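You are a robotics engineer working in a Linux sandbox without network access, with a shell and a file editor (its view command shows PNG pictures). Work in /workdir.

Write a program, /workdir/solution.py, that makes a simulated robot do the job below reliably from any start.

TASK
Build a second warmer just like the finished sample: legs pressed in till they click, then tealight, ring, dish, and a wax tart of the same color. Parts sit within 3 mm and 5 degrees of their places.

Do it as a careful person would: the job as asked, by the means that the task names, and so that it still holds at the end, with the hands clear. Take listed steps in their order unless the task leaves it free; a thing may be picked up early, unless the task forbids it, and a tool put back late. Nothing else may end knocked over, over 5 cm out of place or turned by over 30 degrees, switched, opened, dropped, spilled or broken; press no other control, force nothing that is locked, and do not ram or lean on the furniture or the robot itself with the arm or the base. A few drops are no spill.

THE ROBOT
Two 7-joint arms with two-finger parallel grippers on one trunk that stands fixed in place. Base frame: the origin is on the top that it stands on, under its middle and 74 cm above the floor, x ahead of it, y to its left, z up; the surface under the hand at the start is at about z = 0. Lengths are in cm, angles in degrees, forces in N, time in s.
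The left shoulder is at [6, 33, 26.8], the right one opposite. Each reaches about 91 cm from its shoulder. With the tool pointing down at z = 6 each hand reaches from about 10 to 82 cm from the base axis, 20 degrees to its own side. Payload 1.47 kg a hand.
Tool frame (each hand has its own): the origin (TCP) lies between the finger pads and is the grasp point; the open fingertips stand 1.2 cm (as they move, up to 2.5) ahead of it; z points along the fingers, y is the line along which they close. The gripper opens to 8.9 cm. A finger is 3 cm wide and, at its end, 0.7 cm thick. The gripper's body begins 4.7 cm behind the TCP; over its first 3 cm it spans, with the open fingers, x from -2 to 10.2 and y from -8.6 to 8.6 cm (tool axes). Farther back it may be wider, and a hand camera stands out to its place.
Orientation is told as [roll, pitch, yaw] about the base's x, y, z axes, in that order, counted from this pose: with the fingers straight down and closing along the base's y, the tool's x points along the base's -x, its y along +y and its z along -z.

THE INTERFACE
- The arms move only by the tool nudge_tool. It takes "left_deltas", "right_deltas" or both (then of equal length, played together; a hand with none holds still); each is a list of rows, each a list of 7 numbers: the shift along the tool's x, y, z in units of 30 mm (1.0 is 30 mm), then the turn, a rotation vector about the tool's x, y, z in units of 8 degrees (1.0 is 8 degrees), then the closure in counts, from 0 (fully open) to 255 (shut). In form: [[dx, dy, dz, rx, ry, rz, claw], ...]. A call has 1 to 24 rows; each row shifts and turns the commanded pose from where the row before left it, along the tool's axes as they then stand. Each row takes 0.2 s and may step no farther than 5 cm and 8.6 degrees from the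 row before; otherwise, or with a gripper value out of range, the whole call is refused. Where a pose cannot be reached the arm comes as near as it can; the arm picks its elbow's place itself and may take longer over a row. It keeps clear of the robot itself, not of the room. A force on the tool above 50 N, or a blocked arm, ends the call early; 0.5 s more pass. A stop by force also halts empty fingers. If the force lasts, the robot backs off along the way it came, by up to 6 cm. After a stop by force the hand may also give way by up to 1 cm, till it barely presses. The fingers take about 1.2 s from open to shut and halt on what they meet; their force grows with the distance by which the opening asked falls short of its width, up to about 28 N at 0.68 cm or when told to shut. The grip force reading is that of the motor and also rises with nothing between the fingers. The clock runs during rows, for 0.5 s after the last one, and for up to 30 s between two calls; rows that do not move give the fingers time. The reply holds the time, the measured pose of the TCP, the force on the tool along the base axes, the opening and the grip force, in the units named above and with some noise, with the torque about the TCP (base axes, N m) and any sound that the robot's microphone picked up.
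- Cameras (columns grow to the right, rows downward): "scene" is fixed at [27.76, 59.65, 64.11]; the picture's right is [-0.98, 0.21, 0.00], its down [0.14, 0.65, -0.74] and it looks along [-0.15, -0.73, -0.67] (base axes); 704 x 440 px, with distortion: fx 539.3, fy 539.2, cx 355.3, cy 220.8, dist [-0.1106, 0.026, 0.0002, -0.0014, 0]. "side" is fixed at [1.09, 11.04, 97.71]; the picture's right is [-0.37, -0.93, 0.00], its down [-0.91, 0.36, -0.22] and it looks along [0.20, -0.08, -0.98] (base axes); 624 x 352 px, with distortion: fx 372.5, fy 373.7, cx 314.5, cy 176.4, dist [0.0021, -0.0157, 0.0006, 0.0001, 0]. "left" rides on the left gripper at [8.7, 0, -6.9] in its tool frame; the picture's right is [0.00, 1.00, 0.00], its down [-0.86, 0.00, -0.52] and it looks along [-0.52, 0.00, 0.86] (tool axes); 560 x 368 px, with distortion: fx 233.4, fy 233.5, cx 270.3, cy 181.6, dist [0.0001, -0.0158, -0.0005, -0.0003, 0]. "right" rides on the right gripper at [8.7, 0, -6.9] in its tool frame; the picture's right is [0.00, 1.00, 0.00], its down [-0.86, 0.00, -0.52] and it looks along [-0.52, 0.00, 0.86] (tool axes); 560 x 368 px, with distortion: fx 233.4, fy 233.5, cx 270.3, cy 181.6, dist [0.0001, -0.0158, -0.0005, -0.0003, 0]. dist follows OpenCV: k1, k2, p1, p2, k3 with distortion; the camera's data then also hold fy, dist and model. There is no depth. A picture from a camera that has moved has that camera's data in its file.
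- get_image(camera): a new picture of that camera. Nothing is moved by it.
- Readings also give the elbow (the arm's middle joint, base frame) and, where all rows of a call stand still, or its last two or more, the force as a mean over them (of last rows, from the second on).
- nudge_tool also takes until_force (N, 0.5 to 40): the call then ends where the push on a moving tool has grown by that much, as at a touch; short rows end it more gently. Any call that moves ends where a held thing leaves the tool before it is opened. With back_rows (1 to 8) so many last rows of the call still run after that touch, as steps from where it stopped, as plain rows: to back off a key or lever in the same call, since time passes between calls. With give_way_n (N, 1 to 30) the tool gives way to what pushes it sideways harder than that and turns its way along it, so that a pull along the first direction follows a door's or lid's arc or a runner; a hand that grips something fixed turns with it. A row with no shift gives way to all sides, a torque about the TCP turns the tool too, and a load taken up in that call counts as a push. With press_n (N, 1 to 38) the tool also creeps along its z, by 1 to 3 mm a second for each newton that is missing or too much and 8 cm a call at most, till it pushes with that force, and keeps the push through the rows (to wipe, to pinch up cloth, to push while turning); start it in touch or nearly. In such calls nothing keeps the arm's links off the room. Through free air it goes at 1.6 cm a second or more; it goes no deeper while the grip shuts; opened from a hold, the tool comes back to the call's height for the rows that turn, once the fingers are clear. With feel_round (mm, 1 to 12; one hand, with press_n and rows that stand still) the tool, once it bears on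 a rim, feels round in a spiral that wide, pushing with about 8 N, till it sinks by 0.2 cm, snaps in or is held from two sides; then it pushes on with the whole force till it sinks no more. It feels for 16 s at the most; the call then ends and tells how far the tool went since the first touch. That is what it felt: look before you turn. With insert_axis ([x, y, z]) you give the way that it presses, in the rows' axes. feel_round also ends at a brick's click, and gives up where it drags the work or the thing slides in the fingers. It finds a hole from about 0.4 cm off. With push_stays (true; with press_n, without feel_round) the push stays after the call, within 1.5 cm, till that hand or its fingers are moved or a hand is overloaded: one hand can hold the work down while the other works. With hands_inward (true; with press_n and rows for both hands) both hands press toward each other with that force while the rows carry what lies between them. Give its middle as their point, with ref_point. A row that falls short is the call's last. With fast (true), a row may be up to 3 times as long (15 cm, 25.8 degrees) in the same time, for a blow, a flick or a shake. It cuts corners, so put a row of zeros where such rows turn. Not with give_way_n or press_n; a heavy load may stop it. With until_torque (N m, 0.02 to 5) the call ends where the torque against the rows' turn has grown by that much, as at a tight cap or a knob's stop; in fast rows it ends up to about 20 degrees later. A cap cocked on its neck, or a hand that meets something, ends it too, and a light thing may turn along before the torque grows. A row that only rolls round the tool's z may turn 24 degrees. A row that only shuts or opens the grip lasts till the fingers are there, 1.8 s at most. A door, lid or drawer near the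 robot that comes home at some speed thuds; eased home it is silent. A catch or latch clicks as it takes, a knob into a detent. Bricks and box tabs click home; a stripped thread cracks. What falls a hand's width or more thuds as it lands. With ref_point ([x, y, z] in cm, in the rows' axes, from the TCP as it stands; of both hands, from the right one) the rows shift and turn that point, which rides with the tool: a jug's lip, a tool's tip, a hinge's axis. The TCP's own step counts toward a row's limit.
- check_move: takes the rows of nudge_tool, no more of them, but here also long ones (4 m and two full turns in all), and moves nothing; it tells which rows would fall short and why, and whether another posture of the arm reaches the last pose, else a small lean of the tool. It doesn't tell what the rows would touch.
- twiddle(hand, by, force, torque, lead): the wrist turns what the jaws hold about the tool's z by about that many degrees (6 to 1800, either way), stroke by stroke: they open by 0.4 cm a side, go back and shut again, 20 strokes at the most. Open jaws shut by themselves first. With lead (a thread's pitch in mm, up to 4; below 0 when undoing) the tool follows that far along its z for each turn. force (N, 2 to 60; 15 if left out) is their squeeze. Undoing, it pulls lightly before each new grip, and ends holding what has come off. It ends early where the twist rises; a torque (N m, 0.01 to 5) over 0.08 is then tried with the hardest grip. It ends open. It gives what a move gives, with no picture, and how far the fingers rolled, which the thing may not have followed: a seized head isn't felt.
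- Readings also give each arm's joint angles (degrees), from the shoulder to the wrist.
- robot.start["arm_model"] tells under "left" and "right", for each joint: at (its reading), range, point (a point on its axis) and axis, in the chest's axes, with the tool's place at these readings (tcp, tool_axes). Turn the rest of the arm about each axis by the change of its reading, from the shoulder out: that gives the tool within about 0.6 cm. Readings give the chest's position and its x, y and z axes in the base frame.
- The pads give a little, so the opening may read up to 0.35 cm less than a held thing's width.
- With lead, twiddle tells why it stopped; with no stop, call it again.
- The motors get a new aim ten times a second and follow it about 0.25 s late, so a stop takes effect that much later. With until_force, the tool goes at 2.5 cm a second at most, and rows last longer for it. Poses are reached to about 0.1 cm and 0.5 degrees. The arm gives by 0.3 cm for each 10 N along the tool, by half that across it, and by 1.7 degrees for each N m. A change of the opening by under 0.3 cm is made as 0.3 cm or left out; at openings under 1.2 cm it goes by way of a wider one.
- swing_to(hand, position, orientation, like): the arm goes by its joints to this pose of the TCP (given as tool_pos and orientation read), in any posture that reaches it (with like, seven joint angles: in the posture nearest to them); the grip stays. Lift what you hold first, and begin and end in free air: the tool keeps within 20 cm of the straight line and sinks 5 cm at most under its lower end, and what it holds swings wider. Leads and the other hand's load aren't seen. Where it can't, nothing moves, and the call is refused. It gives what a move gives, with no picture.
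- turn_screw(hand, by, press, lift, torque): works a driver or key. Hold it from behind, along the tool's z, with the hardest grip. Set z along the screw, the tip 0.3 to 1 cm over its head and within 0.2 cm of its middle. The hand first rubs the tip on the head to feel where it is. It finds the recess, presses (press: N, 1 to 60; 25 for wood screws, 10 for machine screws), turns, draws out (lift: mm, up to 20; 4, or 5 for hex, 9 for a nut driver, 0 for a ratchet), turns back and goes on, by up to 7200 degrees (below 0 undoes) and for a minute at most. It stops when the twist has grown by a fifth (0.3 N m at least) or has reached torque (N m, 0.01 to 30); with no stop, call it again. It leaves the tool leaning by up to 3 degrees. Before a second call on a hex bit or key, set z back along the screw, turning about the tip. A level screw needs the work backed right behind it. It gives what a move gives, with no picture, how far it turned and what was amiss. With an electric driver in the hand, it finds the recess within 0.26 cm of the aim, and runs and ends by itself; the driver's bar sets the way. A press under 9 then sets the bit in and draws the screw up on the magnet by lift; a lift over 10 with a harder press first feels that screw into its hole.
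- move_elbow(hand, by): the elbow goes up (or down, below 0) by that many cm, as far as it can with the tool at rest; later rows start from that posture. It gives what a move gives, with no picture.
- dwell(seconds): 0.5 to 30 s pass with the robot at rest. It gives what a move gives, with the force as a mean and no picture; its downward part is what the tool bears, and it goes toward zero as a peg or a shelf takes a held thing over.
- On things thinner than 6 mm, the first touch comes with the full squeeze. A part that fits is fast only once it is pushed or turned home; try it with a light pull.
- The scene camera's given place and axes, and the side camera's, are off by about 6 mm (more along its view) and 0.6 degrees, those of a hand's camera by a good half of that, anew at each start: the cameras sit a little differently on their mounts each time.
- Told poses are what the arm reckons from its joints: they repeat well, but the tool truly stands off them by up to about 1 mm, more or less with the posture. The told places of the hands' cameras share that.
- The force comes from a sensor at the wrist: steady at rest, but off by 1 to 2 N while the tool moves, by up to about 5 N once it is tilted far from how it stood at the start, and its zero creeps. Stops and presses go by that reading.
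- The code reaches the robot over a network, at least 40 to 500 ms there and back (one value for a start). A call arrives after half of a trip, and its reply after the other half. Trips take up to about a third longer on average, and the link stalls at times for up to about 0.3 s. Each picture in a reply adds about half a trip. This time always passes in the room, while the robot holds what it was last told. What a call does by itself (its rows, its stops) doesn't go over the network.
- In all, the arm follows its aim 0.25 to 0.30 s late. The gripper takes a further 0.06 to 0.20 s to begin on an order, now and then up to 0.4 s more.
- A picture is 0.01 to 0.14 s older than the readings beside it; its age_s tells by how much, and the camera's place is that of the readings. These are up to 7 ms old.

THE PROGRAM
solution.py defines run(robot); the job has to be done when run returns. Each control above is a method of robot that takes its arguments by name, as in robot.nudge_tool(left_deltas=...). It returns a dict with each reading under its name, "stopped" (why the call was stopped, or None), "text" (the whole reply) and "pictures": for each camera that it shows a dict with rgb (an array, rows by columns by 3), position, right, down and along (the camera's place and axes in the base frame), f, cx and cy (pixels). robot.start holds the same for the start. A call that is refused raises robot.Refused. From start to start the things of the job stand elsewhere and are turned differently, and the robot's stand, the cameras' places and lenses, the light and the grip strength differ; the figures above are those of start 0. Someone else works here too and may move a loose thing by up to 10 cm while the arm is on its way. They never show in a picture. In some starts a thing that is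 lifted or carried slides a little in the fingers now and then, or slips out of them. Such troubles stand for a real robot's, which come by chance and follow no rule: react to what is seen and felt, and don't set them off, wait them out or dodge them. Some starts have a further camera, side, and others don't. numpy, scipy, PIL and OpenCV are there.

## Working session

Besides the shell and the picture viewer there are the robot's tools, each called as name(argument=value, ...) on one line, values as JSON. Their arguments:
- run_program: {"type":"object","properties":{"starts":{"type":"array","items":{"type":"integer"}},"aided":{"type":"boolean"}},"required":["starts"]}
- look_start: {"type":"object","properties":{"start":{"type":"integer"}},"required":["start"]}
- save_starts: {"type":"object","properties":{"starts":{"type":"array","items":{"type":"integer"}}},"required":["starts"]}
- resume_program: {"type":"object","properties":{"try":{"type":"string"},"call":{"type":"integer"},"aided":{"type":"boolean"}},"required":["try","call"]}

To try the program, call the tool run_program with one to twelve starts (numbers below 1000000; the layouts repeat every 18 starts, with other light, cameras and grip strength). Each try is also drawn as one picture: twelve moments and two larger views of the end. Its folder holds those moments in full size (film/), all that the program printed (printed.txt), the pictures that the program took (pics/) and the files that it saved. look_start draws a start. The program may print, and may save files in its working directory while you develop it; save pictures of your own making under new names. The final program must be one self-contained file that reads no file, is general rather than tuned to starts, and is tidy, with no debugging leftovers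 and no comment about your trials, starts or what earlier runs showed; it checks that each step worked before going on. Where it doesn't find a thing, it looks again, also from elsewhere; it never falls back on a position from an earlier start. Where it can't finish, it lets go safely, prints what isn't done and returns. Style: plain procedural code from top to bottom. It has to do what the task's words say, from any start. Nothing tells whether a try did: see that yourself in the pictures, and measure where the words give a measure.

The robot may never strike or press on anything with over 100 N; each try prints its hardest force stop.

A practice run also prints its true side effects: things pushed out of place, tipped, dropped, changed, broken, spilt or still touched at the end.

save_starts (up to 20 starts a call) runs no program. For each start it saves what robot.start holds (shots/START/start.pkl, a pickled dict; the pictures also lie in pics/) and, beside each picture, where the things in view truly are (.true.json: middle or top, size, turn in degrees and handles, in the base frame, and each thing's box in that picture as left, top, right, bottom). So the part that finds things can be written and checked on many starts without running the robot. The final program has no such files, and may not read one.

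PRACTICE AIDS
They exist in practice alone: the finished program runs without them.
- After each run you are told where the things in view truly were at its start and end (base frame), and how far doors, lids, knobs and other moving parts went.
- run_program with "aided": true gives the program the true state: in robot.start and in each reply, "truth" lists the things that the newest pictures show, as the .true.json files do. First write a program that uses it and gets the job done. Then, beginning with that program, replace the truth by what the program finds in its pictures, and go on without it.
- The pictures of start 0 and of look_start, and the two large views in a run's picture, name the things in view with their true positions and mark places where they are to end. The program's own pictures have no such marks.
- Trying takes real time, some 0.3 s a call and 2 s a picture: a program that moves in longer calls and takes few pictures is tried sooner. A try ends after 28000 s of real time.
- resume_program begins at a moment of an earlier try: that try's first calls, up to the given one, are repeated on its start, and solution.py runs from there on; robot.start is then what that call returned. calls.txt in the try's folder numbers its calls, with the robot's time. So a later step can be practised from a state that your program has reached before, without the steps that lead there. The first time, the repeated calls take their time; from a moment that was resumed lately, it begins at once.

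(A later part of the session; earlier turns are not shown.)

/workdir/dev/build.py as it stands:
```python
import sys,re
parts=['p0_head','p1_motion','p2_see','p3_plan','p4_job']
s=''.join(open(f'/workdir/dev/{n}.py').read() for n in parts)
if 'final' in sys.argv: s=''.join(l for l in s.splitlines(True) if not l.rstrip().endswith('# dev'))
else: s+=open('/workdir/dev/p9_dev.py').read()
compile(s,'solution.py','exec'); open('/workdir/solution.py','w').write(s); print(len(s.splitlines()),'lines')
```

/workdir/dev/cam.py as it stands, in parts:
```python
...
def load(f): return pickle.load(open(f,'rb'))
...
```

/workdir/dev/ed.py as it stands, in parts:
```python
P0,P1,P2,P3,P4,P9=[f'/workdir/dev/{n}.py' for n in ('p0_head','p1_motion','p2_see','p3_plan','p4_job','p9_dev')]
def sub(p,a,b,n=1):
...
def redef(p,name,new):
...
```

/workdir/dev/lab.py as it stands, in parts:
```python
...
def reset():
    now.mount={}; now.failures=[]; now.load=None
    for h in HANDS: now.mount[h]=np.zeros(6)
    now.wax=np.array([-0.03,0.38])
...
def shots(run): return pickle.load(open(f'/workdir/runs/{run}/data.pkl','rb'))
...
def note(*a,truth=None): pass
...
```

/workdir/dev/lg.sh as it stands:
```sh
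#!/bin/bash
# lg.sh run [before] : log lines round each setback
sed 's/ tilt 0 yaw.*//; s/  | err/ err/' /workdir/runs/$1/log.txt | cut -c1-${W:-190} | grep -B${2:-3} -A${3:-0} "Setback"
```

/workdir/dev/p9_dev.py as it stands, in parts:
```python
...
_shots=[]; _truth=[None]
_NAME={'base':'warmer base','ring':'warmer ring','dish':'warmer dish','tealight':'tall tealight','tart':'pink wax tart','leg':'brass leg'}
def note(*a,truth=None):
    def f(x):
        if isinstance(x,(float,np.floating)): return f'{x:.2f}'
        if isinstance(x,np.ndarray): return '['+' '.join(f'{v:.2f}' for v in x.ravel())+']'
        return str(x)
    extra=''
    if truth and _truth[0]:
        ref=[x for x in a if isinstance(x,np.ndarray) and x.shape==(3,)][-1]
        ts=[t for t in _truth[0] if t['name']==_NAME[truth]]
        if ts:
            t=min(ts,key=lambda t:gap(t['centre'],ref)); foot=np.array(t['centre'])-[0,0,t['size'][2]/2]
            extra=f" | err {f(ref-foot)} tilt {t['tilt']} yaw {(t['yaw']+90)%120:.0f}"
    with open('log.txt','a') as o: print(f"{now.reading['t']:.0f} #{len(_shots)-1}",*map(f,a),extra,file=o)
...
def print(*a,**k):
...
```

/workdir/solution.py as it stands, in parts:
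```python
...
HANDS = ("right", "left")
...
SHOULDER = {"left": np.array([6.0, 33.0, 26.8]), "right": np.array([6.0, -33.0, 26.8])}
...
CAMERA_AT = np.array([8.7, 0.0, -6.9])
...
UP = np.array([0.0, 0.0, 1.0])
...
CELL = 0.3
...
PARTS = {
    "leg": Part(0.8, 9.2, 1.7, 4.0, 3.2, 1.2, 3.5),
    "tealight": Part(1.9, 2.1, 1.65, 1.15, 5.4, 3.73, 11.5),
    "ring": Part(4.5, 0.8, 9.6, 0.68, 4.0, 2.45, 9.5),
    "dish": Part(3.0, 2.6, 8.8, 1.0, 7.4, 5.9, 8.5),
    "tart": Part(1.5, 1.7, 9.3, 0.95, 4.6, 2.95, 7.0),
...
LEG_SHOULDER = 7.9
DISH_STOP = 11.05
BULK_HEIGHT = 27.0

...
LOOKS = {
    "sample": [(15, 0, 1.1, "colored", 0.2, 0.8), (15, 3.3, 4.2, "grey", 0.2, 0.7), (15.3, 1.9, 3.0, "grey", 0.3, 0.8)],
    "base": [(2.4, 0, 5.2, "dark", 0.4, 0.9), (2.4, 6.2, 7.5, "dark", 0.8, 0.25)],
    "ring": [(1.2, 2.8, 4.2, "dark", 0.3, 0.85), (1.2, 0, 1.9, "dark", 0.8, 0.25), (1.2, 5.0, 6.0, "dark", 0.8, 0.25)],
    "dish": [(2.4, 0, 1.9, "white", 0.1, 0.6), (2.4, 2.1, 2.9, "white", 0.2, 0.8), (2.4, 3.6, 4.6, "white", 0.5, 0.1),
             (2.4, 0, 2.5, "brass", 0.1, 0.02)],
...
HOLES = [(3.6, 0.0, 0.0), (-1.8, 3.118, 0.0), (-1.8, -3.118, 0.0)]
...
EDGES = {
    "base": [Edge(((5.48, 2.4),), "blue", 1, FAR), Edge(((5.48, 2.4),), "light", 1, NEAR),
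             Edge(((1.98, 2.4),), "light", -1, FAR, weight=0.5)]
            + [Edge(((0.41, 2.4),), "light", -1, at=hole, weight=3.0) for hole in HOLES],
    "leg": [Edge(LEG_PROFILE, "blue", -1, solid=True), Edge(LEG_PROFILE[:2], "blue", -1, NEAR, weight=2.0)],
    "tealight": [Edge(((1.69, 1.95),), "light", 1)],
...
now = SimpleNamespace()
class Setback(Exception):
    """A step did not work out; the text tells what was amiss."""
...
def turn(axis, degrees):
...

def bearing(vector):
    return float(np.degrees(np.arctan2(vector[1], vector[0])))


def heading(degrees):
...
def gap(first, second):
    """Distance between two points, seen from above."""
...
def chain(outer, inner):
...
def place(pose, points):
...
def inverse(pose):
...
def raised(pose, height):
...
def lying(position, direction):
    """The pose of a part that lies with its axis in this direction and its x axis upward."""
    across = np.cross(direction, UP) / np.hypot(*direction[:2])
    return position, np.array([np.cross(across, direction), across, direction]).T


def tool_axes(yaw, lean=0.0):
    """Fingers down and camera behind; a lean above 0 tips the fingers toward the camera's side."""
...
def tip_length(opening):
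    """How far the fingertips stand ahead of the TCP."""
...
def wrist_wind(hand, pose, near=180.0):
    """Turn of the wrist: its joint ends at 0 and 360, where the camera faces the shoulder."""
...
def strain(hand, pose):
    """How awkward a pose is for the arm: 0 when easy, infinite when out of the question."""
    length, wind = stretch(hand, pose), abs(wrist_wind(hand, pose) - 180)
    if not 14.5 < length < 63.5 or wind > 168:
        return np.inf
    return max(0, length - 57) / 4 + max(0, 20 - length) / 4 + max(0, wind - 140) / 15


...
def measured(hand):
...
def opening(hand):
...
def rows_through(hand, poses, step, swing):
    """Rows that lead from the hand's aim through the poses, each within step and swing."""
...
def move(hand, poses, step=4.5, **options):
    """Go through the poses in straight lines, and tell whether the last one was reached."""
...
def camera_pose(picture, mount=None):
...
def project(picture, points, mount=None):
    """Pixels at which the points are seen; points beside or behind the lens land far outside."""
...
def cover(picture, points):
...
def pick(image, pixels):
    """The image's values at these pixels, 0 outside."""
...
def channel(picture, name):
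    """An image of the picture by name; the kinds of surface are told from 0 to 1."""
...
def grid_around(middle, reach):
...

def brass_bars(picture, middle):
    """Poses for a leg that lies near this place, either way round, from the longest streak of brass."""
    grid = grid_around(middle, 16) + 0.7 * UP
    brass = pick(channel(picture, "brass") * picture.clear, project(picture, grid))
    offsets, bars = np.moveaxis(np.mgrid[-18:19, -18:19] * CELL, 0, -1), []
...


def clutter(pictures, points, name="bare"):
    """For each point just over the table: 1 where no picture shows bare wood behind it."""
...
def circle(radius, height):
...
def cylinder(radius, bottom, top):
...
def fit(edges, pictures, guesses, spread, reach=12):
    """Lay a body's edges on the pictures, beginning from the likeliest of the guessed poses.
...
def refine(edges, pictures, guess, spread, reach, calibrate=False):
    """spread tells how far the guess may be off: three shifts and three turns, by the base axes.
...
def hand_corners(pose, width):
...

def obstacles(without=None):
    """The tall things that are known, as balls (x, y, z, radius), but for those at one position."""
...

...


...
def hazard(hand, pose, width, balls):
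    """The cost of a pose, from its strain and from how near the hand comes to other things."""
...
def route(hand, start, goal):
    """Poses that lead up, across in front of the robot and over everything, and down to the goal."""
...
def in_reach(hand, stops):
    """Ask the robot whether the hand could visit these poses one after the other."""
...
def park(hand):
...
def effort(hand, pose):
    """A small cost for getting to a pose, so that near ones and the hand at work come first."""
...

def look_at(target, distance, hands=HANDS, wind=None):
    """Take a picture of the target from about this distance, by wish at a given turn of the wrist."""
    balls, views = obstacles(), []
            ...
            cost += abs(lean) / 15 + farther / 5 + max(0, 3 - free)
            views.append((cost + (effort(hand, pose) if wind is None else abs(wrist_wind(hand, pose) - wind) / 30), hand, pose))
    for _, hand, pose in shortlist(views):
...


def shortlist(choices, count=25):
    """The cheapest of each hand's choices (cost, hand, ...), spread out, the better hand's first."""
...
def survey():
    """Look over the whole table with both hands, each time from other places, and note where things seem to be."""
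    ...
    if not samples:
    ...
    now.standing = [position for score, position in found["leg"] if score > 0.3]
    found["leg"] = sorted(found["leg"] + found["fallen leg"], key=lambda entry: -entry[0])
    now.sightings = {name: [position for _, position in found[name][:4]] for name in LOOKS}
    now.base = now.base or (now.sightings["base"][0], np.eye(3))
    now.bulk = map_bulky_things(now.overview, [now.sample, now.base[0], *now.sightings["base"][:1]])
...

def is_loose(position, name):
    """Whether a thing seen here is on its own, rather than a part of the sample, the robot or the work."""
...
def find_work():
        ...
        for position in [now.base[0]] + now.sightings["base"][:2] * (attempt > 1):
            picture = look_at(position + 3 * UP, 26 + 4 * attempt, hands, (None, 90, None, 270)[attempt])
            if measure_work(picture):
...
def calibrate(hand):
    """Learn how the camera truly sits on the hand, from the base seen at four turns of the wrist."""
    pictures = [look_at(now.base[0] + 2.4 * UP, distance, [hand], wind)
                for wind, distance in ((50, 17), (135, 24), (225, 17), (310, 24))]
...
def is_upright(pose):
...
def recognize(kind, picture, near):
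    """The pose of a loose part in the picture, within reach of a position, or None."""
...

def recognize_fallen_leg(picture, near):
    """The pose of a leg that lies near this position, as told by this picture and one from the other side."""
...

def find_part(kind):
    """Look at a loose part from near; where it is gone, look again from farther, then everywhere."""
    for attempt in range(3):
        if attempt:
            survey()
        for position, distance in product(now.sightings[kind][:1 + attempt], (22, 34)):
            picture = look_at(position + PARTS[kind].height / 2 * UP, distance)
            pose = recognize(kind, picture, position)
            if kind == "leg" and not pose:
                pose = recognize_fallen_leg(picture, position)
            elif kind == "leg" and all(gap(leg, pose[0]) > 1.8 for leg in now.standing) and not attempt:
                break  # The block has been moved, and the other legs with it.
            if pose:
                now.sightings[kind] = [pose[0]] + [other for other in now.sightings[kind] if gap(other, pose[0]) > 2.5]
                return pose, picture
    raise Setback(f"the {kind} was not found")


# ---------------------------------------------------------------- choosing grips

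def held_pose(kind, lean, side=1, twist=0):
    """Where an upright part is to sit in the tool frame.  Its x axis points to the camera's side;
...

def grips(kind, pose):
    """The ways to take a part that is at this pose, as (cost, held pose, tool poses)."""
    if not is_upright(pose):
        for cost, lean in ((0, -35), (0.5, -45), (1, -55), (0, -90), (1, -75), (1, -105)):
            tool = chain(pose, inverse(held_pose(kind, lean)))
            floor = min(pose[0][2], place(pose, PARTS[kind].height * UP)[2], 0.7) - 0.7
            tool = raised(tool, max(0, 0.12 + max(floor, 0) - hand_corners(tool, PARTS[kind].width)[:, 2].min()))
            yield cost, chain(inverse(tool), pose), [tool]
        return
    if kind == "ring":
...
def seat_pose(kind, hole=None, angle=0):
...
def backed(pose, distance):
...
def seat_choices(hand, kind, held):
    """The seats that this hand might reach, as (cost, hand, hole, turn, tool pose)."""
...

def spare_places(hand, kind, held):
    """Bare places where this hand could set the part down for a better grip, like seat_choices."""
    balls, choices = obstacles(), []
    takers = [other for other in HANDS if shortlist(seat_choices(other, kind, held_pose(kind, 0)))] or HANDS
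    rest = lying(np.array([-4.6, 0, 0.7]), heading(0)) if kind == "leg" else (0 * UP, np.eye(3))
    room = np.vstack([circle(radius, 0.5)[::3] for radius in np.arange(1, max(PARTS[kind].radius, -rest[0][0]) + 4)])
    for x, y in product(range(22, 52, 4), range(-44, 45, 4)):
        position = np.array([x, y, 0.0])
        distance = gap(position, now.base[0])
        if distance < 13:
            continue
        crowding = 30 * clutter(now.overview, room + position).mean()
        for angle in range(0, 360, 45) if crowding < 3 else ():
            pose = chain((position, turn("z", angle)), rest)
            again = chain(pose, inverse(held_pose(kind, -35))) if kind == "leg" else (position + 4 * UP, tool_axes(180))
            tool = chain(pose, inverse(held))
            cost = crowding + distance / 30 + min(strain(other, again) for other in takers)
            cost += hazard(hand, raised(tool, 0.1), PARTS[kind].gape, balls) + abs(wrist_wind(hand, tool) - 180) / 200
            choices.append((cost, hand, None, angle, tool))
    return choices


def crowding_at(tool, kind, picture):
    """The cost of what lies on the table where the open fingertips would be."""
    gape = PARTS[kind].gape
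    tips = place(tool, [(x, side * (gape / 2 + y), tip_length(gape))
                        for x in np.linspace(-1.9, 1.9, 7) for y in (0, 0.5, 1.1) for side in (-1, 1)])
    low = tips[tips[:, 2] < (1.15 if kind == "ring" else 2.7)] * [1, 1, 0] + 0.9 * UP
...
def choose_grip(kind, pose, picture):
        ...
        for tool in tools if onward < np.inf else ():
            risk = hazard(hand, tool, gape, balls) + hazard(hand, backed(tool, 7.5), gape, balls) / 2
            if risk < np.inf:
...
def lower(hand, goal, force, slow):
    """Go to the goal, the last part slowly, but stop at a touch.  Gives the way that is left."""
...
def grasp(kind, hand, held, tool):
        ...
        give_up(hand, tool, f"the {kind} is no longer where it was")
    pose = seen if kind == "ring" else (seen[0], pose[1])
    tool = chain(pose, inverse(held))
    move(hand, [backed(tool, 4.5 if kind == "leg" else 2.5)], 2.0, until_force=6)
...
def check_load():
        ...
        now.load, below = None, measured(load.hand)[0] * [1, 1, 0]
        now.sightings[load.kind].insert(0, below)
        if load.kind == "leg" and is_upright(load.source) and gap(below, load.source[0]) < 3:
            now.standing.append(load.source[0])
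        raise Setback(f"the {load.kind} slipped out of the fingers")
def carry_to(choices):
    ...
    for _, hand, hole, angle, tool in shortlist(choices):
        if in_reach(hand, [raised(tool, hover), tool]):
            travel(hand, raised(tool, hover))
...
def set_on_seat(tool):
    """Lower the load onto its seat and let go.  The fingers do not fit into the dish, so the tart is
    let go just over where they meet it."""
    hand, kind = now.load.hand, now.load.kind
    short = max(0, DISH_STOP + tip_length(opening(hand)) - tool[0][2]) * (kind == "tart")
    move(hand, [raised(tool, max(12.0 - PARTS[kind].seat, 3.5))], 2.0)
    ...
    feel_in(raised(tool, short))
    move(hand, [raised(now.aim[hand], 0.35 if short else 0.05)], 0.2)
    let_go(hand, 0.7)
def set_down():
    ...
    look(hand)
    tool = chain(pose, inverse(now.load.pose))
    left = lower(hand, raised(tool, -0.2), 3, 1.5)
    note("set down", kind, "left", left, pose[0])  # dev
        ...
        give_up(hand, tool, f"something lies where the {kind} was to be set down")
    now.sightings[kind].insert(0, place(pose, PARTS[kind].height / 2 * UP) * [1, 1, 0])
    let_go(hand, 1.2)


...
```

```bash
cd /workdir && cat dev/ds.py | head -30; python3 - <<'E'
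import sys; sys.path.insert(0,'dev')
from lab import *
D=shots('019_start3')
for t in D[0]['truth']+D[5]['truth']: print({k:v for k,v in t.items() if k not in('box',)})
E
```

```text
import sys,glob,pickle,numpy as np
sys.path.insert(0,'/workdir/dev')
from cam import *
def starts(): return sorted((int(f.split('start')[1].split('/')[0]),f) for f in glob.glob('/workdir/runs/01[12]_start*/data.pkl'))
def data(s): return load(dict(starts())[s])
def things(D,tags=None):
    T={}
    for d in D:
        if tags and d['tag'] not in tags: continue
        for t in d['truth']:
            if 'size' in t: T[t['name']+(str(t['centre']) if 'brass' in t['name'] else '')]=t
    return T
def crop(d,P,half,n=120):
    uv=proj(d,P); dist=np.dot(np.array(P)-d['position'],d['along']); r=half*d['f']/dist
    if dist<1 or not(0<uv[0]<560 and 0<uv[1]<368): return None
    M=np.array([[2*r/n,0,uv[0]-r],[0,2*r/n,uv[1]-r]])
    return cv2.warpAffine(d['rgb'][...,::-1].copy(),M,(n,n),flags=cv2.INTER_CUBIC|cv2.WARP_INVERSE_MAP)
{'name': 'warmer base', 'centre': [27.5, -9.9, 1.2], 'size': [11.0, 11.0, 2.4], 'yaw': -90.0, 'tilt': 0, 'foot_top_z': [0.0, 2.4]}
{'name': 'tall tealight', 'centre': [12.2, -13.5, 1.1], 'size': [3.8, 3.8, 2.1], 'yaw': 13.0, 'tilt': 0, 'foot_top_z': [0.0, 2.1]}
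{'name': 'warmer ring', 'centre': [35.2, -26.4, 1.4], 'size': [9.0, 9.0, 0.8], 'yaw': -135.0, 'tilt': 0, 'foot_top_z': [1.0, 1.8]}
{'name': 'warmer dish', 'centre': [6.5, -22.6, 1.3], 'size': [6.0, 6.0, 2.6], 'yaw': -130.0, 'tilt': 0, 'foot_top_z': [0.0, 2.6]}
{'name': 'pink wax tart', 'centre': [20.5, 1.0, 0.9], 'size': [3.0, 3.0, 1.7], 'yaw': -171.0, 'tilt': 0, 'foot_top_z': [0.0, 1.7]}
{'name': 'brass leg', 'centre': [37.5, 15.5, 5.9], 'size': [1.6, 1.6, 9.2], 'yaw': -98.0, 'tilt': 0, 'foot_top_z': [1.3, 10.5]}
{'name': 'brass leg', 'centre': [36.8, 10.6, 5.9], 'size': [1.6, 1.6, 9.2], 'yaw': -98.0, 'tilt': 0, 'foot_top_z': [1.3, 10.5]}
{'name': 'brass leg', 'centre': [36.1, 5.6, 5.9], 'size': [1.6, 1.6, 9.2], 'yaw': -98.0, 'tilt': 0, 'foot_top_z': [1.3, 10.5]}
{'name': 'sample warmer', 'centre': [45.0, -12.0, 7.7], 'size': [12.0, 12.0, 15.4], 'yaw': -90.0, 'tilt': 0, 'foot_top_z': [0.0, 15.4]}
{'name': 'leg block', 'centre': [36.8, 10.6, 1.0], 'size': [15.0, 5.0, 2.0], 'yaw': -98.0, 'tilt': 0, 'foot_top_z': [0.0, 2.0]}
{'name': 'ring rest', 'centre': [30.6, -26.0, 0.5], 'size': [7.6, 10.0, 1.0], 'yaw': -108.0, 'tilt': 0, 'foot_top_z': [0.0, 1.0]}
{'name': 'warmer base', 'centre': [27.5, -9.9, 1.2], 'size': [11.0, 11.0, 2.4], 'yaw': -90.0, 'tilt': 0, 'foot_top_z': [0.0, 2.4]}
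{'name': 'tall tealight', 'centre': [12.2, -13.5, 1.1], 'size': [3.8, 3.8, 2.1], 'yaw': 13.0, 'tilt': 0, 'foot_top_z': [0.0, 2.1]}
{'name': 'warmer ring', 'centre': [35.2, -26.4, 1.4], 'size': [9.0, 9.0, 0.8], 'yaw': -135.0, 'tilt': 0, 'foot_top_z': [1.0, 1.8]}
{'name': 'warmer dish', 'centre': [6.5, -22.6, 1.3], 'size': [6.0, 6.0, 2.6], 'yaw': -130.0, 'tilt': 0, 'foot_top_z': [0.0, 2.6]}
{'name': 'pink wax tart', 'centre': [20.5, 1.0, 0.9], 'size': [3.0, 3.0, 1.7], 'yaw': -171.0, 'tilt': 0, 'foot_top_z': [0.0, 1.7]}
{'name': 'brass leg', 'centre': [37.5, 15.5, 5.9], 'size': [1.6, 1.6, 9.2], 'yaw': -98.0, 'tilt': 0, 'foot_top_z': [1.3, 10.5]}
{'name': 'brass leg', 'centre': [36.8, 10.6, 5.9], 'size': [1.6, 1.6, 9.2], 'yaw': -98.0, 'tilt': 0, 'foot_top_z': [1.3, 10.5]}
{'name': 'brass leg', 'centre': [36.1, 5.6, 5.9], 'size': [1.6, 1.6, 9.2], 'yaw': -98.0, 'tilt': 0, 'foot_top_z': [1.3, 10.5]}
{'name': 'green wax tart', 'centre': [34.0, -37.0, 0.9], 'size': [3.0, 3.0, 1.7], 'yaw': -90.0, 'tilt': 0, 'foot_top_z': [0.0, 1.7]}
```

```bash
cd /workdir && grep -n "ring" runs/019_start12/log.txt | cut -c1-170 | head -8; grep "check" runs/019_start12/moves.txt | grep -v "every row" | tail -12 | cut -c1-330; python3 - <<'E'
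import pickle,glob
f=sorted(glob.glob('/workdir/shots/*/start.pkl'))[0]
s=pickle.load(open(f,'rb'))
for j in s['arm_model']['right']['joints'] if 'joints' in s['arm_model']['right'] else s['arm_model']['right'].items(): print(j)
E
ls dev; grep -n "pose\|grip" runs/019_start9/log.txt | head -5; W=170 dev/lg.sh 019_start9 4 | head -30
```

```text
1:62 #7 survey [44.50 -16.90 0.00] [-0.05 0.41] standing 3 base 0.94 [ 18. -15.] ring 0.84 [ 23. -30.] dish 0.92 [ 15. -49.] tealight 0.94 [21.  3.] tart 0.93 [54. -6.] l
35:296 #30 recognize ring 0.85 [22.57 -30.42 0.66]  | err [-0.03 -0.12 -0.04] tilt 9 yaw 23
36:296 #30 PRINT Setback: no hand can reach the ring. 
37:304 #31 recognize ring 0.89 [22.59 -30.41 0.65]  | err [-0.01 -0.11 -0.05] tilt 9 yaw 23
38:304 #31 PRINT Setback: no hand can reach the ring. 
39:310 #32 recognize ring 0.88 [22.57 -30.44 0.64]  | err [-0.03 -0.14 -0.06] tilt 9 yaw 23
40:310 #32 PRINT Setback: no hand can reach the ring. 
41:315 #33 recognize ring 0.88 [22.58 -30.40 0.64]  | err [-0.02 -0.10 -0.06] tilt 9 yaw 23
330.2 check left [ 24.2 -31.1  11.2] -97.4 [15, 15, 11, 4, 8] left hand would fall short: row 2, 3, 4, 5 (row 2: the arm would meet the other arm; short by 1.9 cm and 15.0 degrees; another posture of the arm reaches the last pose)
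330.2 check left [ 19.8 -27.7  10.6] 22.6 [14, 14, 15, 25, 25, 11, 3, 7] left hand would fall short: row 5, 6, 7, 8 (row 5: the arm would meet the other arm; short by 6.6 cm and 50.0 degrees; no clear posture reaches the last pose from here; it does with the tool turned by [-12.0, 28.0, -1.0] degrees about the base axes)
335.7 check left [ 21.4 -27.5  10.8] -186.8 [22, 22, 11, 3, 7] left hand would fall short: row 1, 2, 3, 4, 5 (row 1: the arm would meet the other arm; short by 4.7 cm and 0.0 degrees; no clear posture reaches the last pose from here; it does with the tool turned by [-9.0, 12.0, -1.0] degrees about the base axes)
335.7 check left [ 23.6 -32.7  11. ] 52.7 [15, 15, 22, 22, 11, 4, 8] left hand would fall short: row 3, 4, 5, 6, 7 (row 3: the arm is stretched; short by 0.6 cm and 4.0 degrees; no clear posture reaches the last pose from here; it does with the tool turned by [-12.0, 9.0, -2.0] degrees about the base axes)
335.7 check left [ 23.6 -32.7  11. ] -127.3 [22, 22, 11, 4, 8] left hand would fall short: row 1, 2, 3, 4, 5 (row 1: the arm would meet the other arm; short by 4.9 cm and 0.0 degrees; no clear posture reaches the last pose from here; it does with the tool turned by [-12.0, 9.0, -2.0] degrees about the base axes)
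335.7 check left [ 23.  -28.1  11. ] -216.7 [15, 15, 15, 11, 4, 8] left hand would fall short: row 3, 4, 5, 6 (row 3: the arm would meet the other arm; short by 2.2 cm and 26.0 degrees; no clear posture reaches the last pose from here; it does with the tool turned by [-12.0, 9.0, -2.0] degrees about the base axes)
335.7 check left [ 24.2 -31.1  11.1] 82.8 [15, 15, 15, 15, 11, 4, 8] left hand would fall short: row 5, 6, 7 (row 5: the arm would meet the other arm; short by 3.7 cm and 1.0 degrees; another posture of the arm reaches the last pose)
335.7 check left [ 23.  -28.1  11. ] -36.7 [14, 15, 15, 24, 24, 11, 4, 8] left hand would fall short: row 5, 6, 7, 8 (row 5: the arm would meet the other arm; short by 3.2 cm and 56.0 degrees; no clear posture reaches the last pose from here; it does with the tool turned by [-2.0, 15.0, 0.0] degrees about the base axes)
335.7 check left [ 19.8 -27.7  10.5] -157.2 [22, 22, 11, 3, 7] left hand would fall short: row 1, 2, 3, 4, 5 (row 1: the arm would meet the other arm; short by 4.5 cm and 0.0 degrees; no clear posture reaches the last pose from here; it does with the tool turned by [-6.0, 14.0, -1.0] degrees about the base axes)
335.7 check left [ 21.4 -27.5  10.8] -6.8 [14, 14, 15, 25, 25, 11, 3, 7] left hand would fall short: row 5, 6, 7, 8 (row 5: the arm would meet the other arm; short by 3.3 cm and 36.0 degrees; no clear posture reaches the last pose from here; it does with the tool turned by [-9.0, 12.0, -1.0] degrees about the base axes)
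335.7 check left [ 24.2 -31.1  11.1] -97.2 [15, 15, 11, 4, 8] left hand would fall short: row 2, 3, 4, 5 (row 2: the arm would meet the other arm; short by 1.9 cm and 15.0 degrees; another posture of the arm reaches the last pose)
335.7 check left [ 19.8 -27.7  10.5] 22.8 [14, 14, 15, 25, 25, 11, 3, 7] left hand would fall short: row 5, 6, 7, 8 (row 5: the arm would meet the other arm; short by 6.5 cm and 49.0 degrees; no clear posture reaches the last pose from here; it does with the tool turned by [-12.0, 28.0, -1.0] degrees about the base axes)
('at', [43.92, -14.22, -5.72, 114.61, -1.4, 79.51, -141.28])
('range', [[-175.0, 175.0], [-116.0, 118.0], [-175.0, 175.0], [-3.0, 181.0], [-175.0, 175.0], [-95.0, 178.0], [-175.0, 175.0]])
('point', [[6.0, -33.0, 0.0], [6.0, -33.0, 0.0], [0.81, -37.99, 28.41], [4.82, -34.86, 29.69], [32.36, -13.1, 31.1], [32.36, -13.1, 31.1], [38.3, -8.35, 21.4]])
('axis', [[0.0, 0.0, 1.0], [-0.6936, 0.7204, 0.0], [-0.177, -0.1704, 0.9693], [-0.6206, 0.7838, 0.0245], [0.7683, 0.6139, -0.1813], [-0.6242, 0.7813, 0.0005], [0.0003, 0.0009, -1.0]])
('slides', [False, False, False, False, False, False, False])
('tcp', [38.3, -8.34, 6.42])
('tool_axes', [[-1.0, 0.0016, -0.0003], [0.0016, 1.0, 0.0009], [0.0003, 0.0009, -1.0]])
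base0.py
build.py
cam.py
collect_solution.py
ds.py
e_cal.py
e_fit.py
e_rad.py
e_spot.py
ed.py
end.py
lab.py
lg.sh
mont.py
p0_head.py
p1_motion.py
p2_see.py
p3_plan.py
p4_job.py
p9_dev.py
t_collect.py
t_probe.py
t_survey.py
7:124 #17 grip leg right cost 0.76 yaw -105.00 lean 0.00 crowd 0.00 
11:146 #19 grip leg right cost 0.21 yaw -105.00 lean 0.00 crowd 0.00 
24:258 #34 grip leg left cost 0.04 yaw -195.00 lean 0.00 crowd 0.00 
42:424 #54 grip leg right cost 12.77 yaw -10.53 lean 6.63 crowd 3.68 
119 #16 calibrate right 0.93 [-0.10 -0.36 0.07 0.00 0.00 -0.00] [19.12 4.54 0.00] err [0.02 -0.06 0.00]
124 #17 recognize leg 0.94 [33.60 10.45 1.30] err [0.00 -0.05 -0.00]
124 #17 grip leg right cost 0.76 yaw -105.00 lean 0.00 crowd 0.00 
130 #18 pregrasp leg 0.94 [33.62 10.42 1.30] err [0.02 -0.08 0.00]
142 #18 PRINT Setback: the leg slipped out of the fingers. 
--
415 #53 fallen 0.67 [37.75 10.67 1.10] [0.97 -0.19 -0.12] 
424 #54 fallen two views 0.82 [38.25 10.53 1.73] [0.91 -0.17 -0.37] 
424 #54 grip leg right cost 12.77 yaw -10.53 lean 6.63 crowd 3.68 
429 #55 pregrasp leg 0.80 [34.11 11.32 3.45] err [-4.09 0.72 6.25] tilt 111 yaw 116
438 #55 PRINT Setback: there is no place to set the leg down. 
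440 #55 PRINT Setback: there is no place to set the leg down. 
442 #55 PRINT Setback: there is no place to set the leg down. 
444 #55 PRINT Setback: there is no place to set the leg down. 
444 #55 PRINT Setback: there is no place to set the leg down. 
444 #55 PRINT Setback: there is no place to set the leg down. 
444 #55 PRINT Setback: there is no place to set the leg down. 
444 #55 PRINT Setback: there is no place to set the leg down. 
444 #55 PRINT Setback: there is no place to set the leg down. 
444 #55 PRINT Setback: there is no place to set the leg down. 
444 #55 PRINT Setback: there is no place to set the leg down. 
444 #55 PRINT Setback: there is no place to set the leg down. 
444 #55 PRINT Setback: there is no place to set the leg down. 
444 #55 PRINT Setback: there is no place to set the leg down. 
444 #55 PRINT Setback: there is no place to set the leg down. 
444 #55 PRINT Setback: there is no place to set the leg down. 
```

```bash
cd /workdir && cat > dev/t_reach.py <<'E'

def run(robot):
    vars(now).update(robot=robot, reading=robot.start, claw=dict.fromkeys(HANDS, 0), parked=set(), calibrated=set(),
                     mount=dict.fromkeys(HANDS, np.zeros(6)), base=None, lost=True, wax=None, surveys=0, failures=[],
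                     filled=[], placed=[], load=None, clicked=False)
    now.aim = {hand: measured(hand) for hand in HANDS}
    for hand in HANDS:
        move(hand, [raised(now.aim[hand], max(0, 36 - now.aim[hand][0][2]))])
    park("left")
    out=open('reach.txt','w')
    def ok(hand,poses):
        t=robot.check_move(**{hand+"_deltas":rows_through(hand,poses,200,170)})["text"]
        if "fall short" not in t: return '+'
        return 'o' if 'other arm' in t else 's' if 'stretched' in t else 'i' if 'itself' in t else (_print(t[:200],file=out) or '?')
    # how near to its own shoulder can the right hand come?
    for brg in (0,45,90,-45):
      for wind in (60,120,180,240,300):
        s=''
        for r in range(30,11,-2):
            p=SHOULDER['right']*[1,1,0]+r*heading(brg)+3*UP
            pose=(p,tool_axes(brg-wind))
            s+=ok('right',route('right',now.aim['right'],raised(pose,7))[1:]+[pose]) if False else ok('right',[(SHOULDER['right']*[1,1,0]+32*heading(brg)+20*UP,tool_axes(brg-180)),(SHOULDER['right']*[1,1,0]+32*heading(brg)+20*UP,pose[1]),raised(pose,7),pose])
        _print('own',brg,wind,s,file=out)
    for P,up in (((20,-62,32),20),((10,-80,32),0),((10,-80,32),20),((-10,-75,32),0),((-20,-60,32),0),((30,-85,32),0)):
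        P=np.array(P,float); b=bearing(P-SHOULDER['right'])
        park('left')
        move('right',[(np.array([30.,-62,34]),tool_axes(-230)),(P,tool_axes(b-180))]); 
        if up: now.reading=robot.move_elbow(hand='right',by=up); now.aim['right']=measured('right')
        _print('park',P,up,now.reading['right_tool_pos'],now.reading['right_elbow'],now.reading['right_joint angles'],file=out)
        move('left',[(np.array([36.,30,30]),tool_axes(180)),(np.array([36.,0,20]),tool_axes(140))])
        for y in (-20,-24,-28,-32):
            _print('  y',y,*[''.join(ok('left',[(np.array([x,y,11.]),tool_axes(yaw)),(np.array([x,y,3.]),tool_axes(yaw))]) for x in range(28,13,-2)) for yaw in (45,105,165,225)],file=out)
    out.close()
E
python3 dev/build.py && cat dev/t_reach.py >> solution.py
```

```text
1379 lines
```

run_program(starts=[12], aided=true)

```text
start 12: the program ran to its end; ended at 162 s after 1003 calls; force stops 0; side effects: none; picture: runs/020_start12/film.png
truly, at the start (base frame, cm): warmer base middle [16.9, -15.2, 1.2], turned 12.0 degrees; tall tealight middle [21.3, 2.8, 1.1], turned 84.0 degrees; warmer ring middle [22.6, -30.3, 1.1], turned 53.0 degrees; warmer dish middle [14.9, -49.0, 1.3], turned 7.0 degrees; pink wax tart middle [54.4, -6.0, 0.9], turned -179.0 degrees; brass leg middle [32.6, 4.2, 5.9], turned -73.0 degrees; brass leg middle [34.1, -0.6, 5.9], turned -73.0 degrees; brass leg middle [35.6, -5.3, 5.9], turned -73.0 degrees; sample warmer middle [45.0, -17.0, 7.7], turned -90.0 degrees; leg block middle [34.1, -0.6, 1.0], turned -73.0 degrees; leaflet middle [55.6, -55.0, 13.3], turned 90.0 degrees; green wax tart middle [34.0, -42.0, 0.9], turned -90.0 degrees; ring rest middle [26.5, -32.0, 0.5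], turned -90.0 degrees; carousel turntable middle [73.0, -27.0, 10.3], turned 90.0 degrees; teal party t-shirt middle [76.4, 18.0, 0.2], its own corners (two of the hem, then the upper outer ends) [[99.5, 34.7, 0.2], [99.5, 1.4, 0.2], [64.9, -7.2, 0.3], [64.9, 43.2, 0.3]], the middle of its top edge [56.1, 18.0, 0.2], 100% lying open
truly, at the end (base frame, cm): warmer base middle [16.9, -15.2, 1.2], turned 12.0 degrees; tall tealight middle [21.3, 2.8, 1.1], turned 84.0 degrees; warmer ring middle [22.6, -30.3, 1.1], turned 53.0 degrees; warmer dish middle [14.9, -49.0, 1.3], turned 7.0 degrees; pink wax tart middle [54.4, -6.0, 0.9], turned -179.0 degrees; brass leg middle [32.6, 4.2, 5.9], turned -73.0 degrees; brass leg middle [34.1, -0.6, 5.9], turned -73.0 degrees; brass leg middle [35.6, -5.3, 5.9], turned -73.0 degrees; leg block middle [34.1, -0.6, 1.0], turned -73.0 degrees; sample warmer middle [45.0, -17.0, 7.7], turned -90.0 degrees; ring rest middle [26.5, -32.0, 0.5], turned -90.0 degrees
```

```bash
cd /workdir && cut -c1-200 runs/020_start12/reach.txt | awk '!s[substr($0,1,70)]++' | head -70
```

```text
right hand would fall short: row 2, 3, 4, 5 (row 2: the arm would meet the robot's body; short by 12.1 cm and 90.0 degrees; another posture of the arm reaches the last pose)
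own 0 60 ??????????
own 0 120 ??????????
own 0 180 ??????????
own 0 240 ??????????
right hand would fall short: row 2, 3 (row 2: the arm would meet the robot's body; short by 12.1 cm and 90.0 degrees; another posture of the arm reaches the last pose)
right hand would fall short: row 2, 3, 5 (row 2: the arm would meet the robot's body; short by 12.1 cm and 90.0 degrees; another posture of the arm reaches the last pose)
right hand would fall short: row 2, 3, 4 (row 2: the arm would meet the robot's body; short by 12.1 cm and 90.0 degrees; another posture of the arm reaches the last pose)
own 0 300 ??????????
right hand would fall short: row 1, 2, 3, 4 (row 1: joint 2, 7 at its end (1 is at the shoulder); short by 19.3 cm and 58.0 degrees; another posture of the arm reaches the last pose)
own 45 60 ??????????
own 45 120 ??????????
own 45 180 ??????????
own 45 240 ??????????
own 45 300 ??????????
right hand would fall short: row 1, 2, 3, 4 (row 1: the arm would meet the robot's body; short by 35.1 cm and 51.0 degrees; no clear posture reaches the last pose from here)
own 90 60 ??????????
own 90 120 ??????????
own 90 180 ??????????
own 90 240 ??????????
own 90 300 ??????????
right hand would fall short: row 4 (row 4: joint 2, 4 at its end (1 is at the shoulder); short by 3.6 cm and 0.0 degrees; another posture of the arm reaches the last pose)
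right hand would fall short: row 3, 4 (row 3: joint 2, 4 at its end (1 is at the shoulder); short by 1.6 cm and 0.0 degrees; no clear posture reaches the last pose from here)
own -45 60 +++++++???
right hand would fall short: row 3, 4 (row 3: joint 4 at its end (1 is at the shoulder); short by 2.0 cm and 0.0 degrees; no clear posture reaches the last pose from here)
own -45 120 +++++++???
own -45 180 +++++++???
own -45 240 +++++++???
right hand would fall short: row 4 (row 4: the arm would meet the robot's body; short by 2.0 cm and 0.0 degrees; another posture of the arm reaches the last pose)
own -45 300 ++++++????
park [ 20. -62.  32.] 20 [20.05, -61.99, 31.91] [-0.7, -24.6, 54.61] [-54.9, -31.1, -7.1, 130.4, -3.6, 80.4, 3.5]
  y -20 +++++ooo +++++ooo +++++ooo +++++ooo
  y -24 ++++oooo +++ooooo ++++oooo ++++oooo
  y -28 +++ooooo +++ooooo +++ooooo +++ooooo
  y -32 +++ooooo +++ooooo +++ooooo +++ooooo
park [ 10. -80.  32.] 0 [9.97, -79.96, 32.09] [6.11, -37.5, 56.18] [-62.2, -1.7, -22.4, 103.4, -1.0, 78.2, 1.0]
  y -20 ++++++oo +++++++o +++++ooo +++++++o
  y -28 +++ooooo ++oooooo +++ooooo +++ooooo
  y -32 +++ooooo +++ooooo ++oooooo ++oooooo
park [ 10. -80.  32.] 20 [9.98, -79.89, 31.98] [6.1, -37.38, 56.18] [-63.4, -1.8, -21.4, 103.6, -0.5, 78.1, 0.6]
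park [-10. -75.  32.] 0 [-10.09, -75.0, 32.06] [3.3, -34.4, 56.42] [-74.5, -7.2, -34.0, 108.2, -4.3, 77.7, 3.8]
  y -20 ++++++oo +++++++o +++++++o +++++++o
  y -24 ++++oooo ++++oooo ++++oooo ++++oooo
  y -32 +++ooooo ++oooooo ++oooooo ++oooooo
park [-20. -60.  32.] 0 [-20.01, -59.98, 31.98] [1.6, -23.31, 54.6] [-84.1, -27.8, -39.6, 121.3, -17.3, 81.4, 16.2]
  y -32 ++oooooo ++oooooo ++oooooo ++oooooo
park [ 30. -85.  32.] 0 [30.08, -85.09, 32.04] [13.39, -46.11, 52.5] [-56.5, 20.3, -11.5, 75.9, 4.1, 84.3, -2.6]
  y -20 ++++++oo ++++++oo +++++ooo ++++++oo
```

```bash
cd /workdir && cat > /tmp/e1.py <<'E'
import sys; sys.path.insert(0,'/workdir/dev')
from ed import *
sub(P1,'if not 14.5 < length < 63.5','if not 10.4 < length < 63.5')
sub(P0,'DISH_STOP = 11.05\n','FINGER_STOP = {"dish": 10.4, "tart": 11.05}\n')
redef(P2,'brass_bars','''
def brass_bar(picture, middle, reach):
    """The ends of the longest streak of brass near this place, taken to lie on the table, or None."""
    grid = grid_around(middle, reach) + 0.7 * UP
    brass = pick(channel(picture, "brass") * picture.clear, project(picture, grid))
    offsets, bars = np.moveaxis(np.mgrid[-18:19, -18:19] * CELL, 0, -1), []
    for angle in range(0, 180, 3):
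        along, across = (np.abs(offsets @ heading(angle + side)[:2]) for side in (0, 90))
        core, flanks = (along < 4.2) & (across < 0.45), (along < 5.4) & (np.abs(across - 1.3) < 0.35)
        score = cv2.filter2D(brass, -1, np.float32(core / core.sum() - flanks / flanks.sum()))
        bars.append((score.max(), angle, grid.reshape(-1, 3)[score.argmax()]))
    score, angle, position = max(bars, key=lambda bar: bar[0])
    note("bar", score, angle, position)  # dev
    return position + np.outer([-4.2, 4.2], heading(angle)) if score > 0.25 else None


def cross_bars(pictures, bars):
    """The middle and the direction of a rod that two pictures show as these streaks."""
    eyes = [camera_pose(picture)[0] for picture in pictures]
    normals = [unit(np.cross(*(bar - eye))) for eye, bar in zip(eyes, bars)]
    direction = unit(np.cross(*normals))
    sights = [np.cross(normal, bar.mean(0) - eye) for normal, bar, eye in zip(normals, bars, eyes)]
    planes = np.array(normals + [0.2 * unit(sight) for sight in sights])
    return np.linalg.lstsq(planes, (planes * (eyes + eyes)).sum(1), rcond=None)[0], direction
''')
sub(P1,'def bearing(vector):','''def unit(vector):
    return vector / (np.linalg.norm(vector) + 1e-9)


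def bearing(vector):''')
sub(P1,'across = np.cross(direction, UP) / np.hypot(*direction[:2])','across = unit(np.cross(direction, UP))')
sub(P3,'''def look_at(target, distance, hands=HANDS, wind=None):
    """Take a picture of the target from about this distance, by wish at a given turn of the wrist."""''','''def at_wind(wind):
    """A cost for views, which favors those with the wrist at this turn."""
    return lambda hand, pose: abs(wrist_wind(hand, pose) - wind) / 30


def from_side(target, side):
    """A cost for views, which favors those from this side of the target."""
    return lambda hand, pose: effort(hand, pose) + max(0, 10 - (place(pose, CAMERA_AT) - target) @ side) / 3


def look_at(target, distance, hands=HANDS, view_cost=effort):
    """Take a picture of the target from about this distance."""''')
sub(P3,'views.append((cost + (effort(hand, pose) if wind is None else abs(wrist_wind(hand, pose) - wind) / 30), hand, pose))','views.append((cost + view_cost(hand, pose), hand, pose))')
sub(P4,'hands, (None, 90, None, 270)[attempt])','hands, (effort, at_wind(90), effort, at_wind(270))[attempt])')
sub(P4,'distance, [hand], wind)','distance, [hand], at_wind(wind))')
sub(P3,'def obstacles(without=None):','''def off_the_table(pose, width):
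    """The pose, raised as far as needed for the fingers to stay clear of the table."""
    return raised(pose, max(0, 0.12 - hand_corners(pose, width)[:, 2].min()))


def obstacles(without=None):''')
sub(P4,'''    found["leg"] = sorted(found["leg"] + found["fallen leg"], key=lambda entry: -entry[0])
    now.sightings = {name: [position for _, position in found[name][:4]] for name in LOOKS}
''','''    found["leg"] += [(0.3 * score, position) for score, position in found.pop("fallen leg")]
    now.sightings = {name: likeliest(name, spots) for name, spots in found.items()}
''')
sub(P4,'def is_loose(position, name):','''def likeliest(name, spots):
    """The few best of these places; those that were searched in vain count less, those near a drop more."""
    def worth(spot):
        score, position = spot
        score *= 0.4 ** sum(kind == name and gap(position, other) < 5 for kind, other in now.searched)
        return score * (1 + 2 * any(kind == name and gap(position, other) < 25 for kind, other in now.drops))

    return [position for _, position in sorted(spots, key=worth, reverse=True)[:4]]


def is_loose(position, name):''')
sub(P4,'failures=[],\n','failures=[],\n                     searched=[], drops=[],\n')
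redef(P4,'recognize_fallen_leg','''
def leg_in_base(picture):
    """The pose of a leg that has dropped into a free hole of the base, or None."""
    for hole in set(range(3)) - set(now.filled):
        seat = seat_pose("leg", hole)
        quality, pose = fit(EDGES["leg"], [picture], [seat], (0.2, 0.2, 0.2, 3, 3, 0), 5)
        note("leg in base", hole, quality, pose[0] - seat[0])  # dev
        if quality > 0.6 and gap(pose[0], seat[0]) < 0.6:
            return pose[0], seat[1]
    return None


def without_standing_legs(picture):
    """A copy of the picture in which the legs that stand in the block, the base and the sample are blanked out."""
    picture = SimpleNamespace(**{**vars(picture), "clear": picture.clear.copy()})
    for position in [leg * [1, 1, 0] for leg in now.standing] + [place(now.base, HOLES[hole]) for hole in now.filled]:
        cover(picture, cylinder(0.9, 2, 11) + position)
    cover(picture, cylinder(4.5, 5, 14) + now.sample)
    return picture


def recognize_fallen_leg(picture, near):
    """The pose of a leg that lies near this position, as seen from both its sides, or None."""
    bar = brass_bar(without_standing_legs(picture), near, 16)
    if bar is None:
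        return None
    middle, side = bar.mean(0), unit(np.cross(bar[1] - bar[0], UP))
    pictures = [without_standing_legs(look_at(middle, 20, HANDS, from_side(middle, way))) for way in (side, -side)]
    bars = [brass_bar(picture, middle, 10) for picture in pictures]
    axes = [(bar.mean(0), unit(bar[1] - bar[0])) for bar in bars if bar is not None]
    if len(axes) == 2:
        axes.append(cross_bars(pictures, bars))
    guesses = [lying(middle - 4.3 * way, way) for middle, direction in axes for way in (direction, -direction)]
    fits = [refine(EDGES["leg"], pictures, guess, (1, 1, 1, 10, 10, 10), 8) for guess in guesses]
    quality, pose = max(fits, key=lambda result: result[0], default=(0, None))
    note("fallen", *[round(q, 2) for q, _ in fits], pose and pose[1][:, 2], pose and place(pose, 4.6 * UP), truth=pose and "lying")  # dev
    return lying(pose[0], pose[1][:, 2]) if quality > 0.55 else None
''')
redef(P4,'find_part','''
def find_part(kind):
    """Look at a loose part from near; where it is gone, look again from farther, then everywhere."""
    for attempt in range(3):
        if attempt:
            survey()
        for position, distance in product(now.sightings[kind][:1 + attempt], (22, 34)):
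            picture = look_at(position + PARTS[kind].height / 2 * UP, distance)
            pose = recognize(kind, picture, position)
            if kind == "leg" and pose and all(gap(leg, pose[0]) > 1.8 for leg in now.standing) and not attempt:
                break  # The block has been moved, and the other legs with it.
            if kind == "leg" and not pose:
                pose = leg_in_base(picture) or recognize_fallen_leg(picture, position)
            if pose:
                now.sightings[kind] = [pose[0]] + [other for other in now.sightings[kind] if gap(other, pose[0]) > 2.5]
                return pose, picture
            now.searched.append((kind, position))
    raise Setback(f"the {kind} was not found")
''')
sub(P4,'''            tool = chain(pose, inverse(held_pose(kind, lean)))
            floor = min(pose[0][2], place(pose, PARTS[kind].height * UP)[2], 0.7) - 0.7
            tool = raised(tool, max(0, 0.12 + max(floor, 0) - hand_corners(tool, PARTS[kind].width)[:, 2].min()))
            yield cost, chain(inverse(tool), pose), [tool]
''','''            yield cost, fallen_hold(lean), [chain(pose, inverse(fallen_hold(lean)))]
''')
sub(P4,'def grips(kind, pose):','''def fallen_hold(lean):
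    """The same for a leg that lies on the table, where the fingers cannot reach as far round it."""
    pose = lying(0.68 * UP, heading(0))
    tool = off_the_table(chain(pose, inverse(held_pose("leg", lean))), PARTS["leg"].width)
    return chain(inverse(tool), pose)


def grips(kind, pose):''')
redef(P4,'spare_places','''
def spare_places(hand, kind, held):
    """Bare places where this hand could set the part down for a better grip, like seat_choices."""
    part, balls, choices = PARTS[kind], obstacles(), []
    rest, better = (0 * UP, np.eye(3)), held_pose(kind, 0)
    if kind == "leg":
        rest, better = lying(np.array([-4.6, 0, 0.68]), heading(0)), fallen_hold(-35)
    takers = [other for other in HANDS if shortlist(seat_choices(other, kind, better))] or HANDS
    room = np.vstack([circle(radius, 0.5)[::3] for radius in np.arange(1, max(part.radius, -rest[0][0]) + 4)])
    for x, y in product(range(22, 52, 4), range(-44, 45, 4)):
        position = np.array([x, y, 0.0])
        distance, crowding = gap(position, now.base[0]), 30 * clutter(now.overview, room + position).mean()
        if distance < 13 or crowding > 6:
            continue
        poses = [chain((position, turn("z", angle)), rest) for angle in range(0, 360, 45)]
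        onward = [min(approach_hazard(other, chain(pose, inverse(better)), part.gape, balls) for other in takers)
                  for pose in poses]
        for pose, again in zip(poses, onward if kind == "leg" else [min(onward)] * len(poses)):
            tool = off_the_table(chain(pose, inverse(held)), part.gape)
            cost = crowding + distance / 30 + min(again, 15) + hazard(hand, tool, part.gape, balls)
            choices.append((cost + abs(wrist_wind(hand, tool) - 180) / 200, hand, None, None, tool))
    return choices


def approach_hazard(hand, tool, width, balls):
    return hazard(hand, tool, width, balls) + hazard(hand, backed(tool, 7.5), width, balls) / 2
''')
sub(P4,'risk = hazard(hand, tool, gape, balls) + hazard(hand, backed(tool, 7.5), gape, balls) / 2','risk = approach_hazard(hand, tool, gape, balls)')
sub(P4,'''    pose = seen if kind == "ring" else (seen[0], pose[1])
''','''    if not is_upright(pose):
        pose = lying(seen[0], seen[1][:, 2])
    else:
        pose = seen if kind == "ring" else (seen[0], pose[1])
''')
sub(P4,'''        now.sightings[load.kind].insert(0, below)
''','''        now.sightings[load.kind].insert(0, below)
        now.drops.append((load.kind, below))
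''')
sub(P4,'if load.kind == "leg" and is_upright(load.source) and gap(below, load.source[0]) < 3:','if load.kind == "leg" and is_upright(load.source) and gap(below, load.source[0]) < 1:')
sub(P4,'if in_reach(hand, [raised(tool, hover), tool]):','if in_reach(hand, [raised(tool, hover), raised(tool, -0.8)]):')
sub(P4,'''    """Lower the load onto its seat and let go.  The fingers do not fit into the dish, so the tart is
    let go just over where they meet it."""''','''    """Lower the load onto its seat and let go.  Where the fingers meet the warmer first, as they do
    in the dish, the load is let go from there."""''')
sub(P4,'short = max(0, DISH_STOP + tip_length(opening(hand)) - tool[0][2]) * (kind == "tart")','short = max(0, FINGER_STOP.get(kind, 0) - hand_corners(tool, opening(hand))[:, 2].min())')
sub(P4,'0.35 if short else 0.05)','0.35 if short and kind == "tart" else 0.05)')
sub(P4,'''    tool = chain(pose, inverse(now.load.pose))
    left = lower(hand, raised(tool, -0.2), 3, 1.5)''','''    tool = off_the_table(chain(pose, inverse(now.load.pose)), opening(hand))
    left = lower(hand, raised(tool, -0.2), 3, 1.5)''')
sub(P4,'''    now.sightings[kind].insert(0, place(pose, PARTS[kind].height / 2 * UP) * [1, 1, 0])
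''','''    now.sightings[kind].insert(0, place(pose, PARTS[kind].height / 2 * UP) * [1, 1, 0])
    now.spares.append(now.sightings[kind][0])
''')
sub(P4,'searched=[], drops=[],','searched=[], drops=[], spares=[],')
sub(P4,'''        poses = [chain((position, turn("z", angle)), rest)''','''        crowding += 2 * sum(gap(position, spare) < 6 for spare in now.spares)
        poses = [chain((position, turn("z", angle)), rest)''')
# dev aids
sub(P9,"'leg':'brass leg'}","'leg':'brass leg','lying':'brass leg'}")
sub(P9,"foot=np.array(t['centre'])-[0,0,t['size'][2]/2]","foot=np.array(t['centre'])-[0,0,t['size'][2]/2*(truth!='lying')]")
open(P9,'a').write('''
_play2=play; _rng=[None]
def play(hand,rows,**o):
    load=now.load
    if _DROP and load and load.hand==hand and not o and any(rows[0][:6]):
        if _rng[0] is None: _rng[0]=np.random.default_rng(int(abs(now.sample[0]*1000+now.base[0][1]*1e5)))
        if not hasattr(load,'drop_at'):
            p,n,lo,hi=_DROP.get(load.kind,(0,0,1,2))
            load.drop_at=int(_rng[0].integers(lo,hi)) if _rng[0].random()<p and sum(k==load.kind for k,_ in now.drops)<n else 10**9
        if load.drop_at<len(rows) or (load.drop_at<1000 and getattr(load,'lined',0)):
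            k=min(load.drop_at,len(rows)-1,20); claw=int(np.interp(opening(hand)+0.9,[0,0.8,1.89,5.41,7.21,8.87],[255,230,200,100,50,0]))
            _play2(hand,rows[:k]+[r[:6]+[claw] for r in rows[k:k+3]]); r=_play2(hand,[[0]*6+[claw]]*2+[[0]*6+[255]]*8)
            note('FORCED DROP',load.kind,measured(hand)[0]); r['stopped']='forced drop'; return r
        load.drop_at-=len(rows)
    return _play2(hand,rows,**o)
_line_up=line_up
def line_up(*a):
    now.load.lined=1
    return _line_up(*a)
''')
open('/workdir/dev/build.py','w').write('''import sys,re
parts=['p0_head','p1_motion','p2_see','p3_plan','p4_job']
s=''.join(open(f'/workdir/dev/{n}.py').read() for n in parts)
if 'final' in sys.argv: s=''.join(l for l in s.splitlines(True) if not l.rstrip().endswith('# dev'))
else:
    s+=open('/workdir/dev/p9_dev.py').read()+'\\n_DROP={}\\n'+'\\n'.join(sys.argv[1:])+'\\n'
compile(s,'solution.py','exec'); open('/workdir/solution.py','w').write(s); print(len(s.splitlines()),'lines')
''')
E
python3 /tmp/e1.py && sed -i 's/    now.mount={}; now.failures=\[\]; now.load=None/    now.mount={}; now.failures=[]; now.load=None; now.searched=[]; now.drops=[]; now.spares=[]/' dev/lab.py && python3 dev/build.py "_DROP={'leg':(0.7,2,1,32)}" && python3 -m pyflakes solution.py 2>&1 | head
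```

```text
1479 lines
python3.13: No module named pyflakes
```

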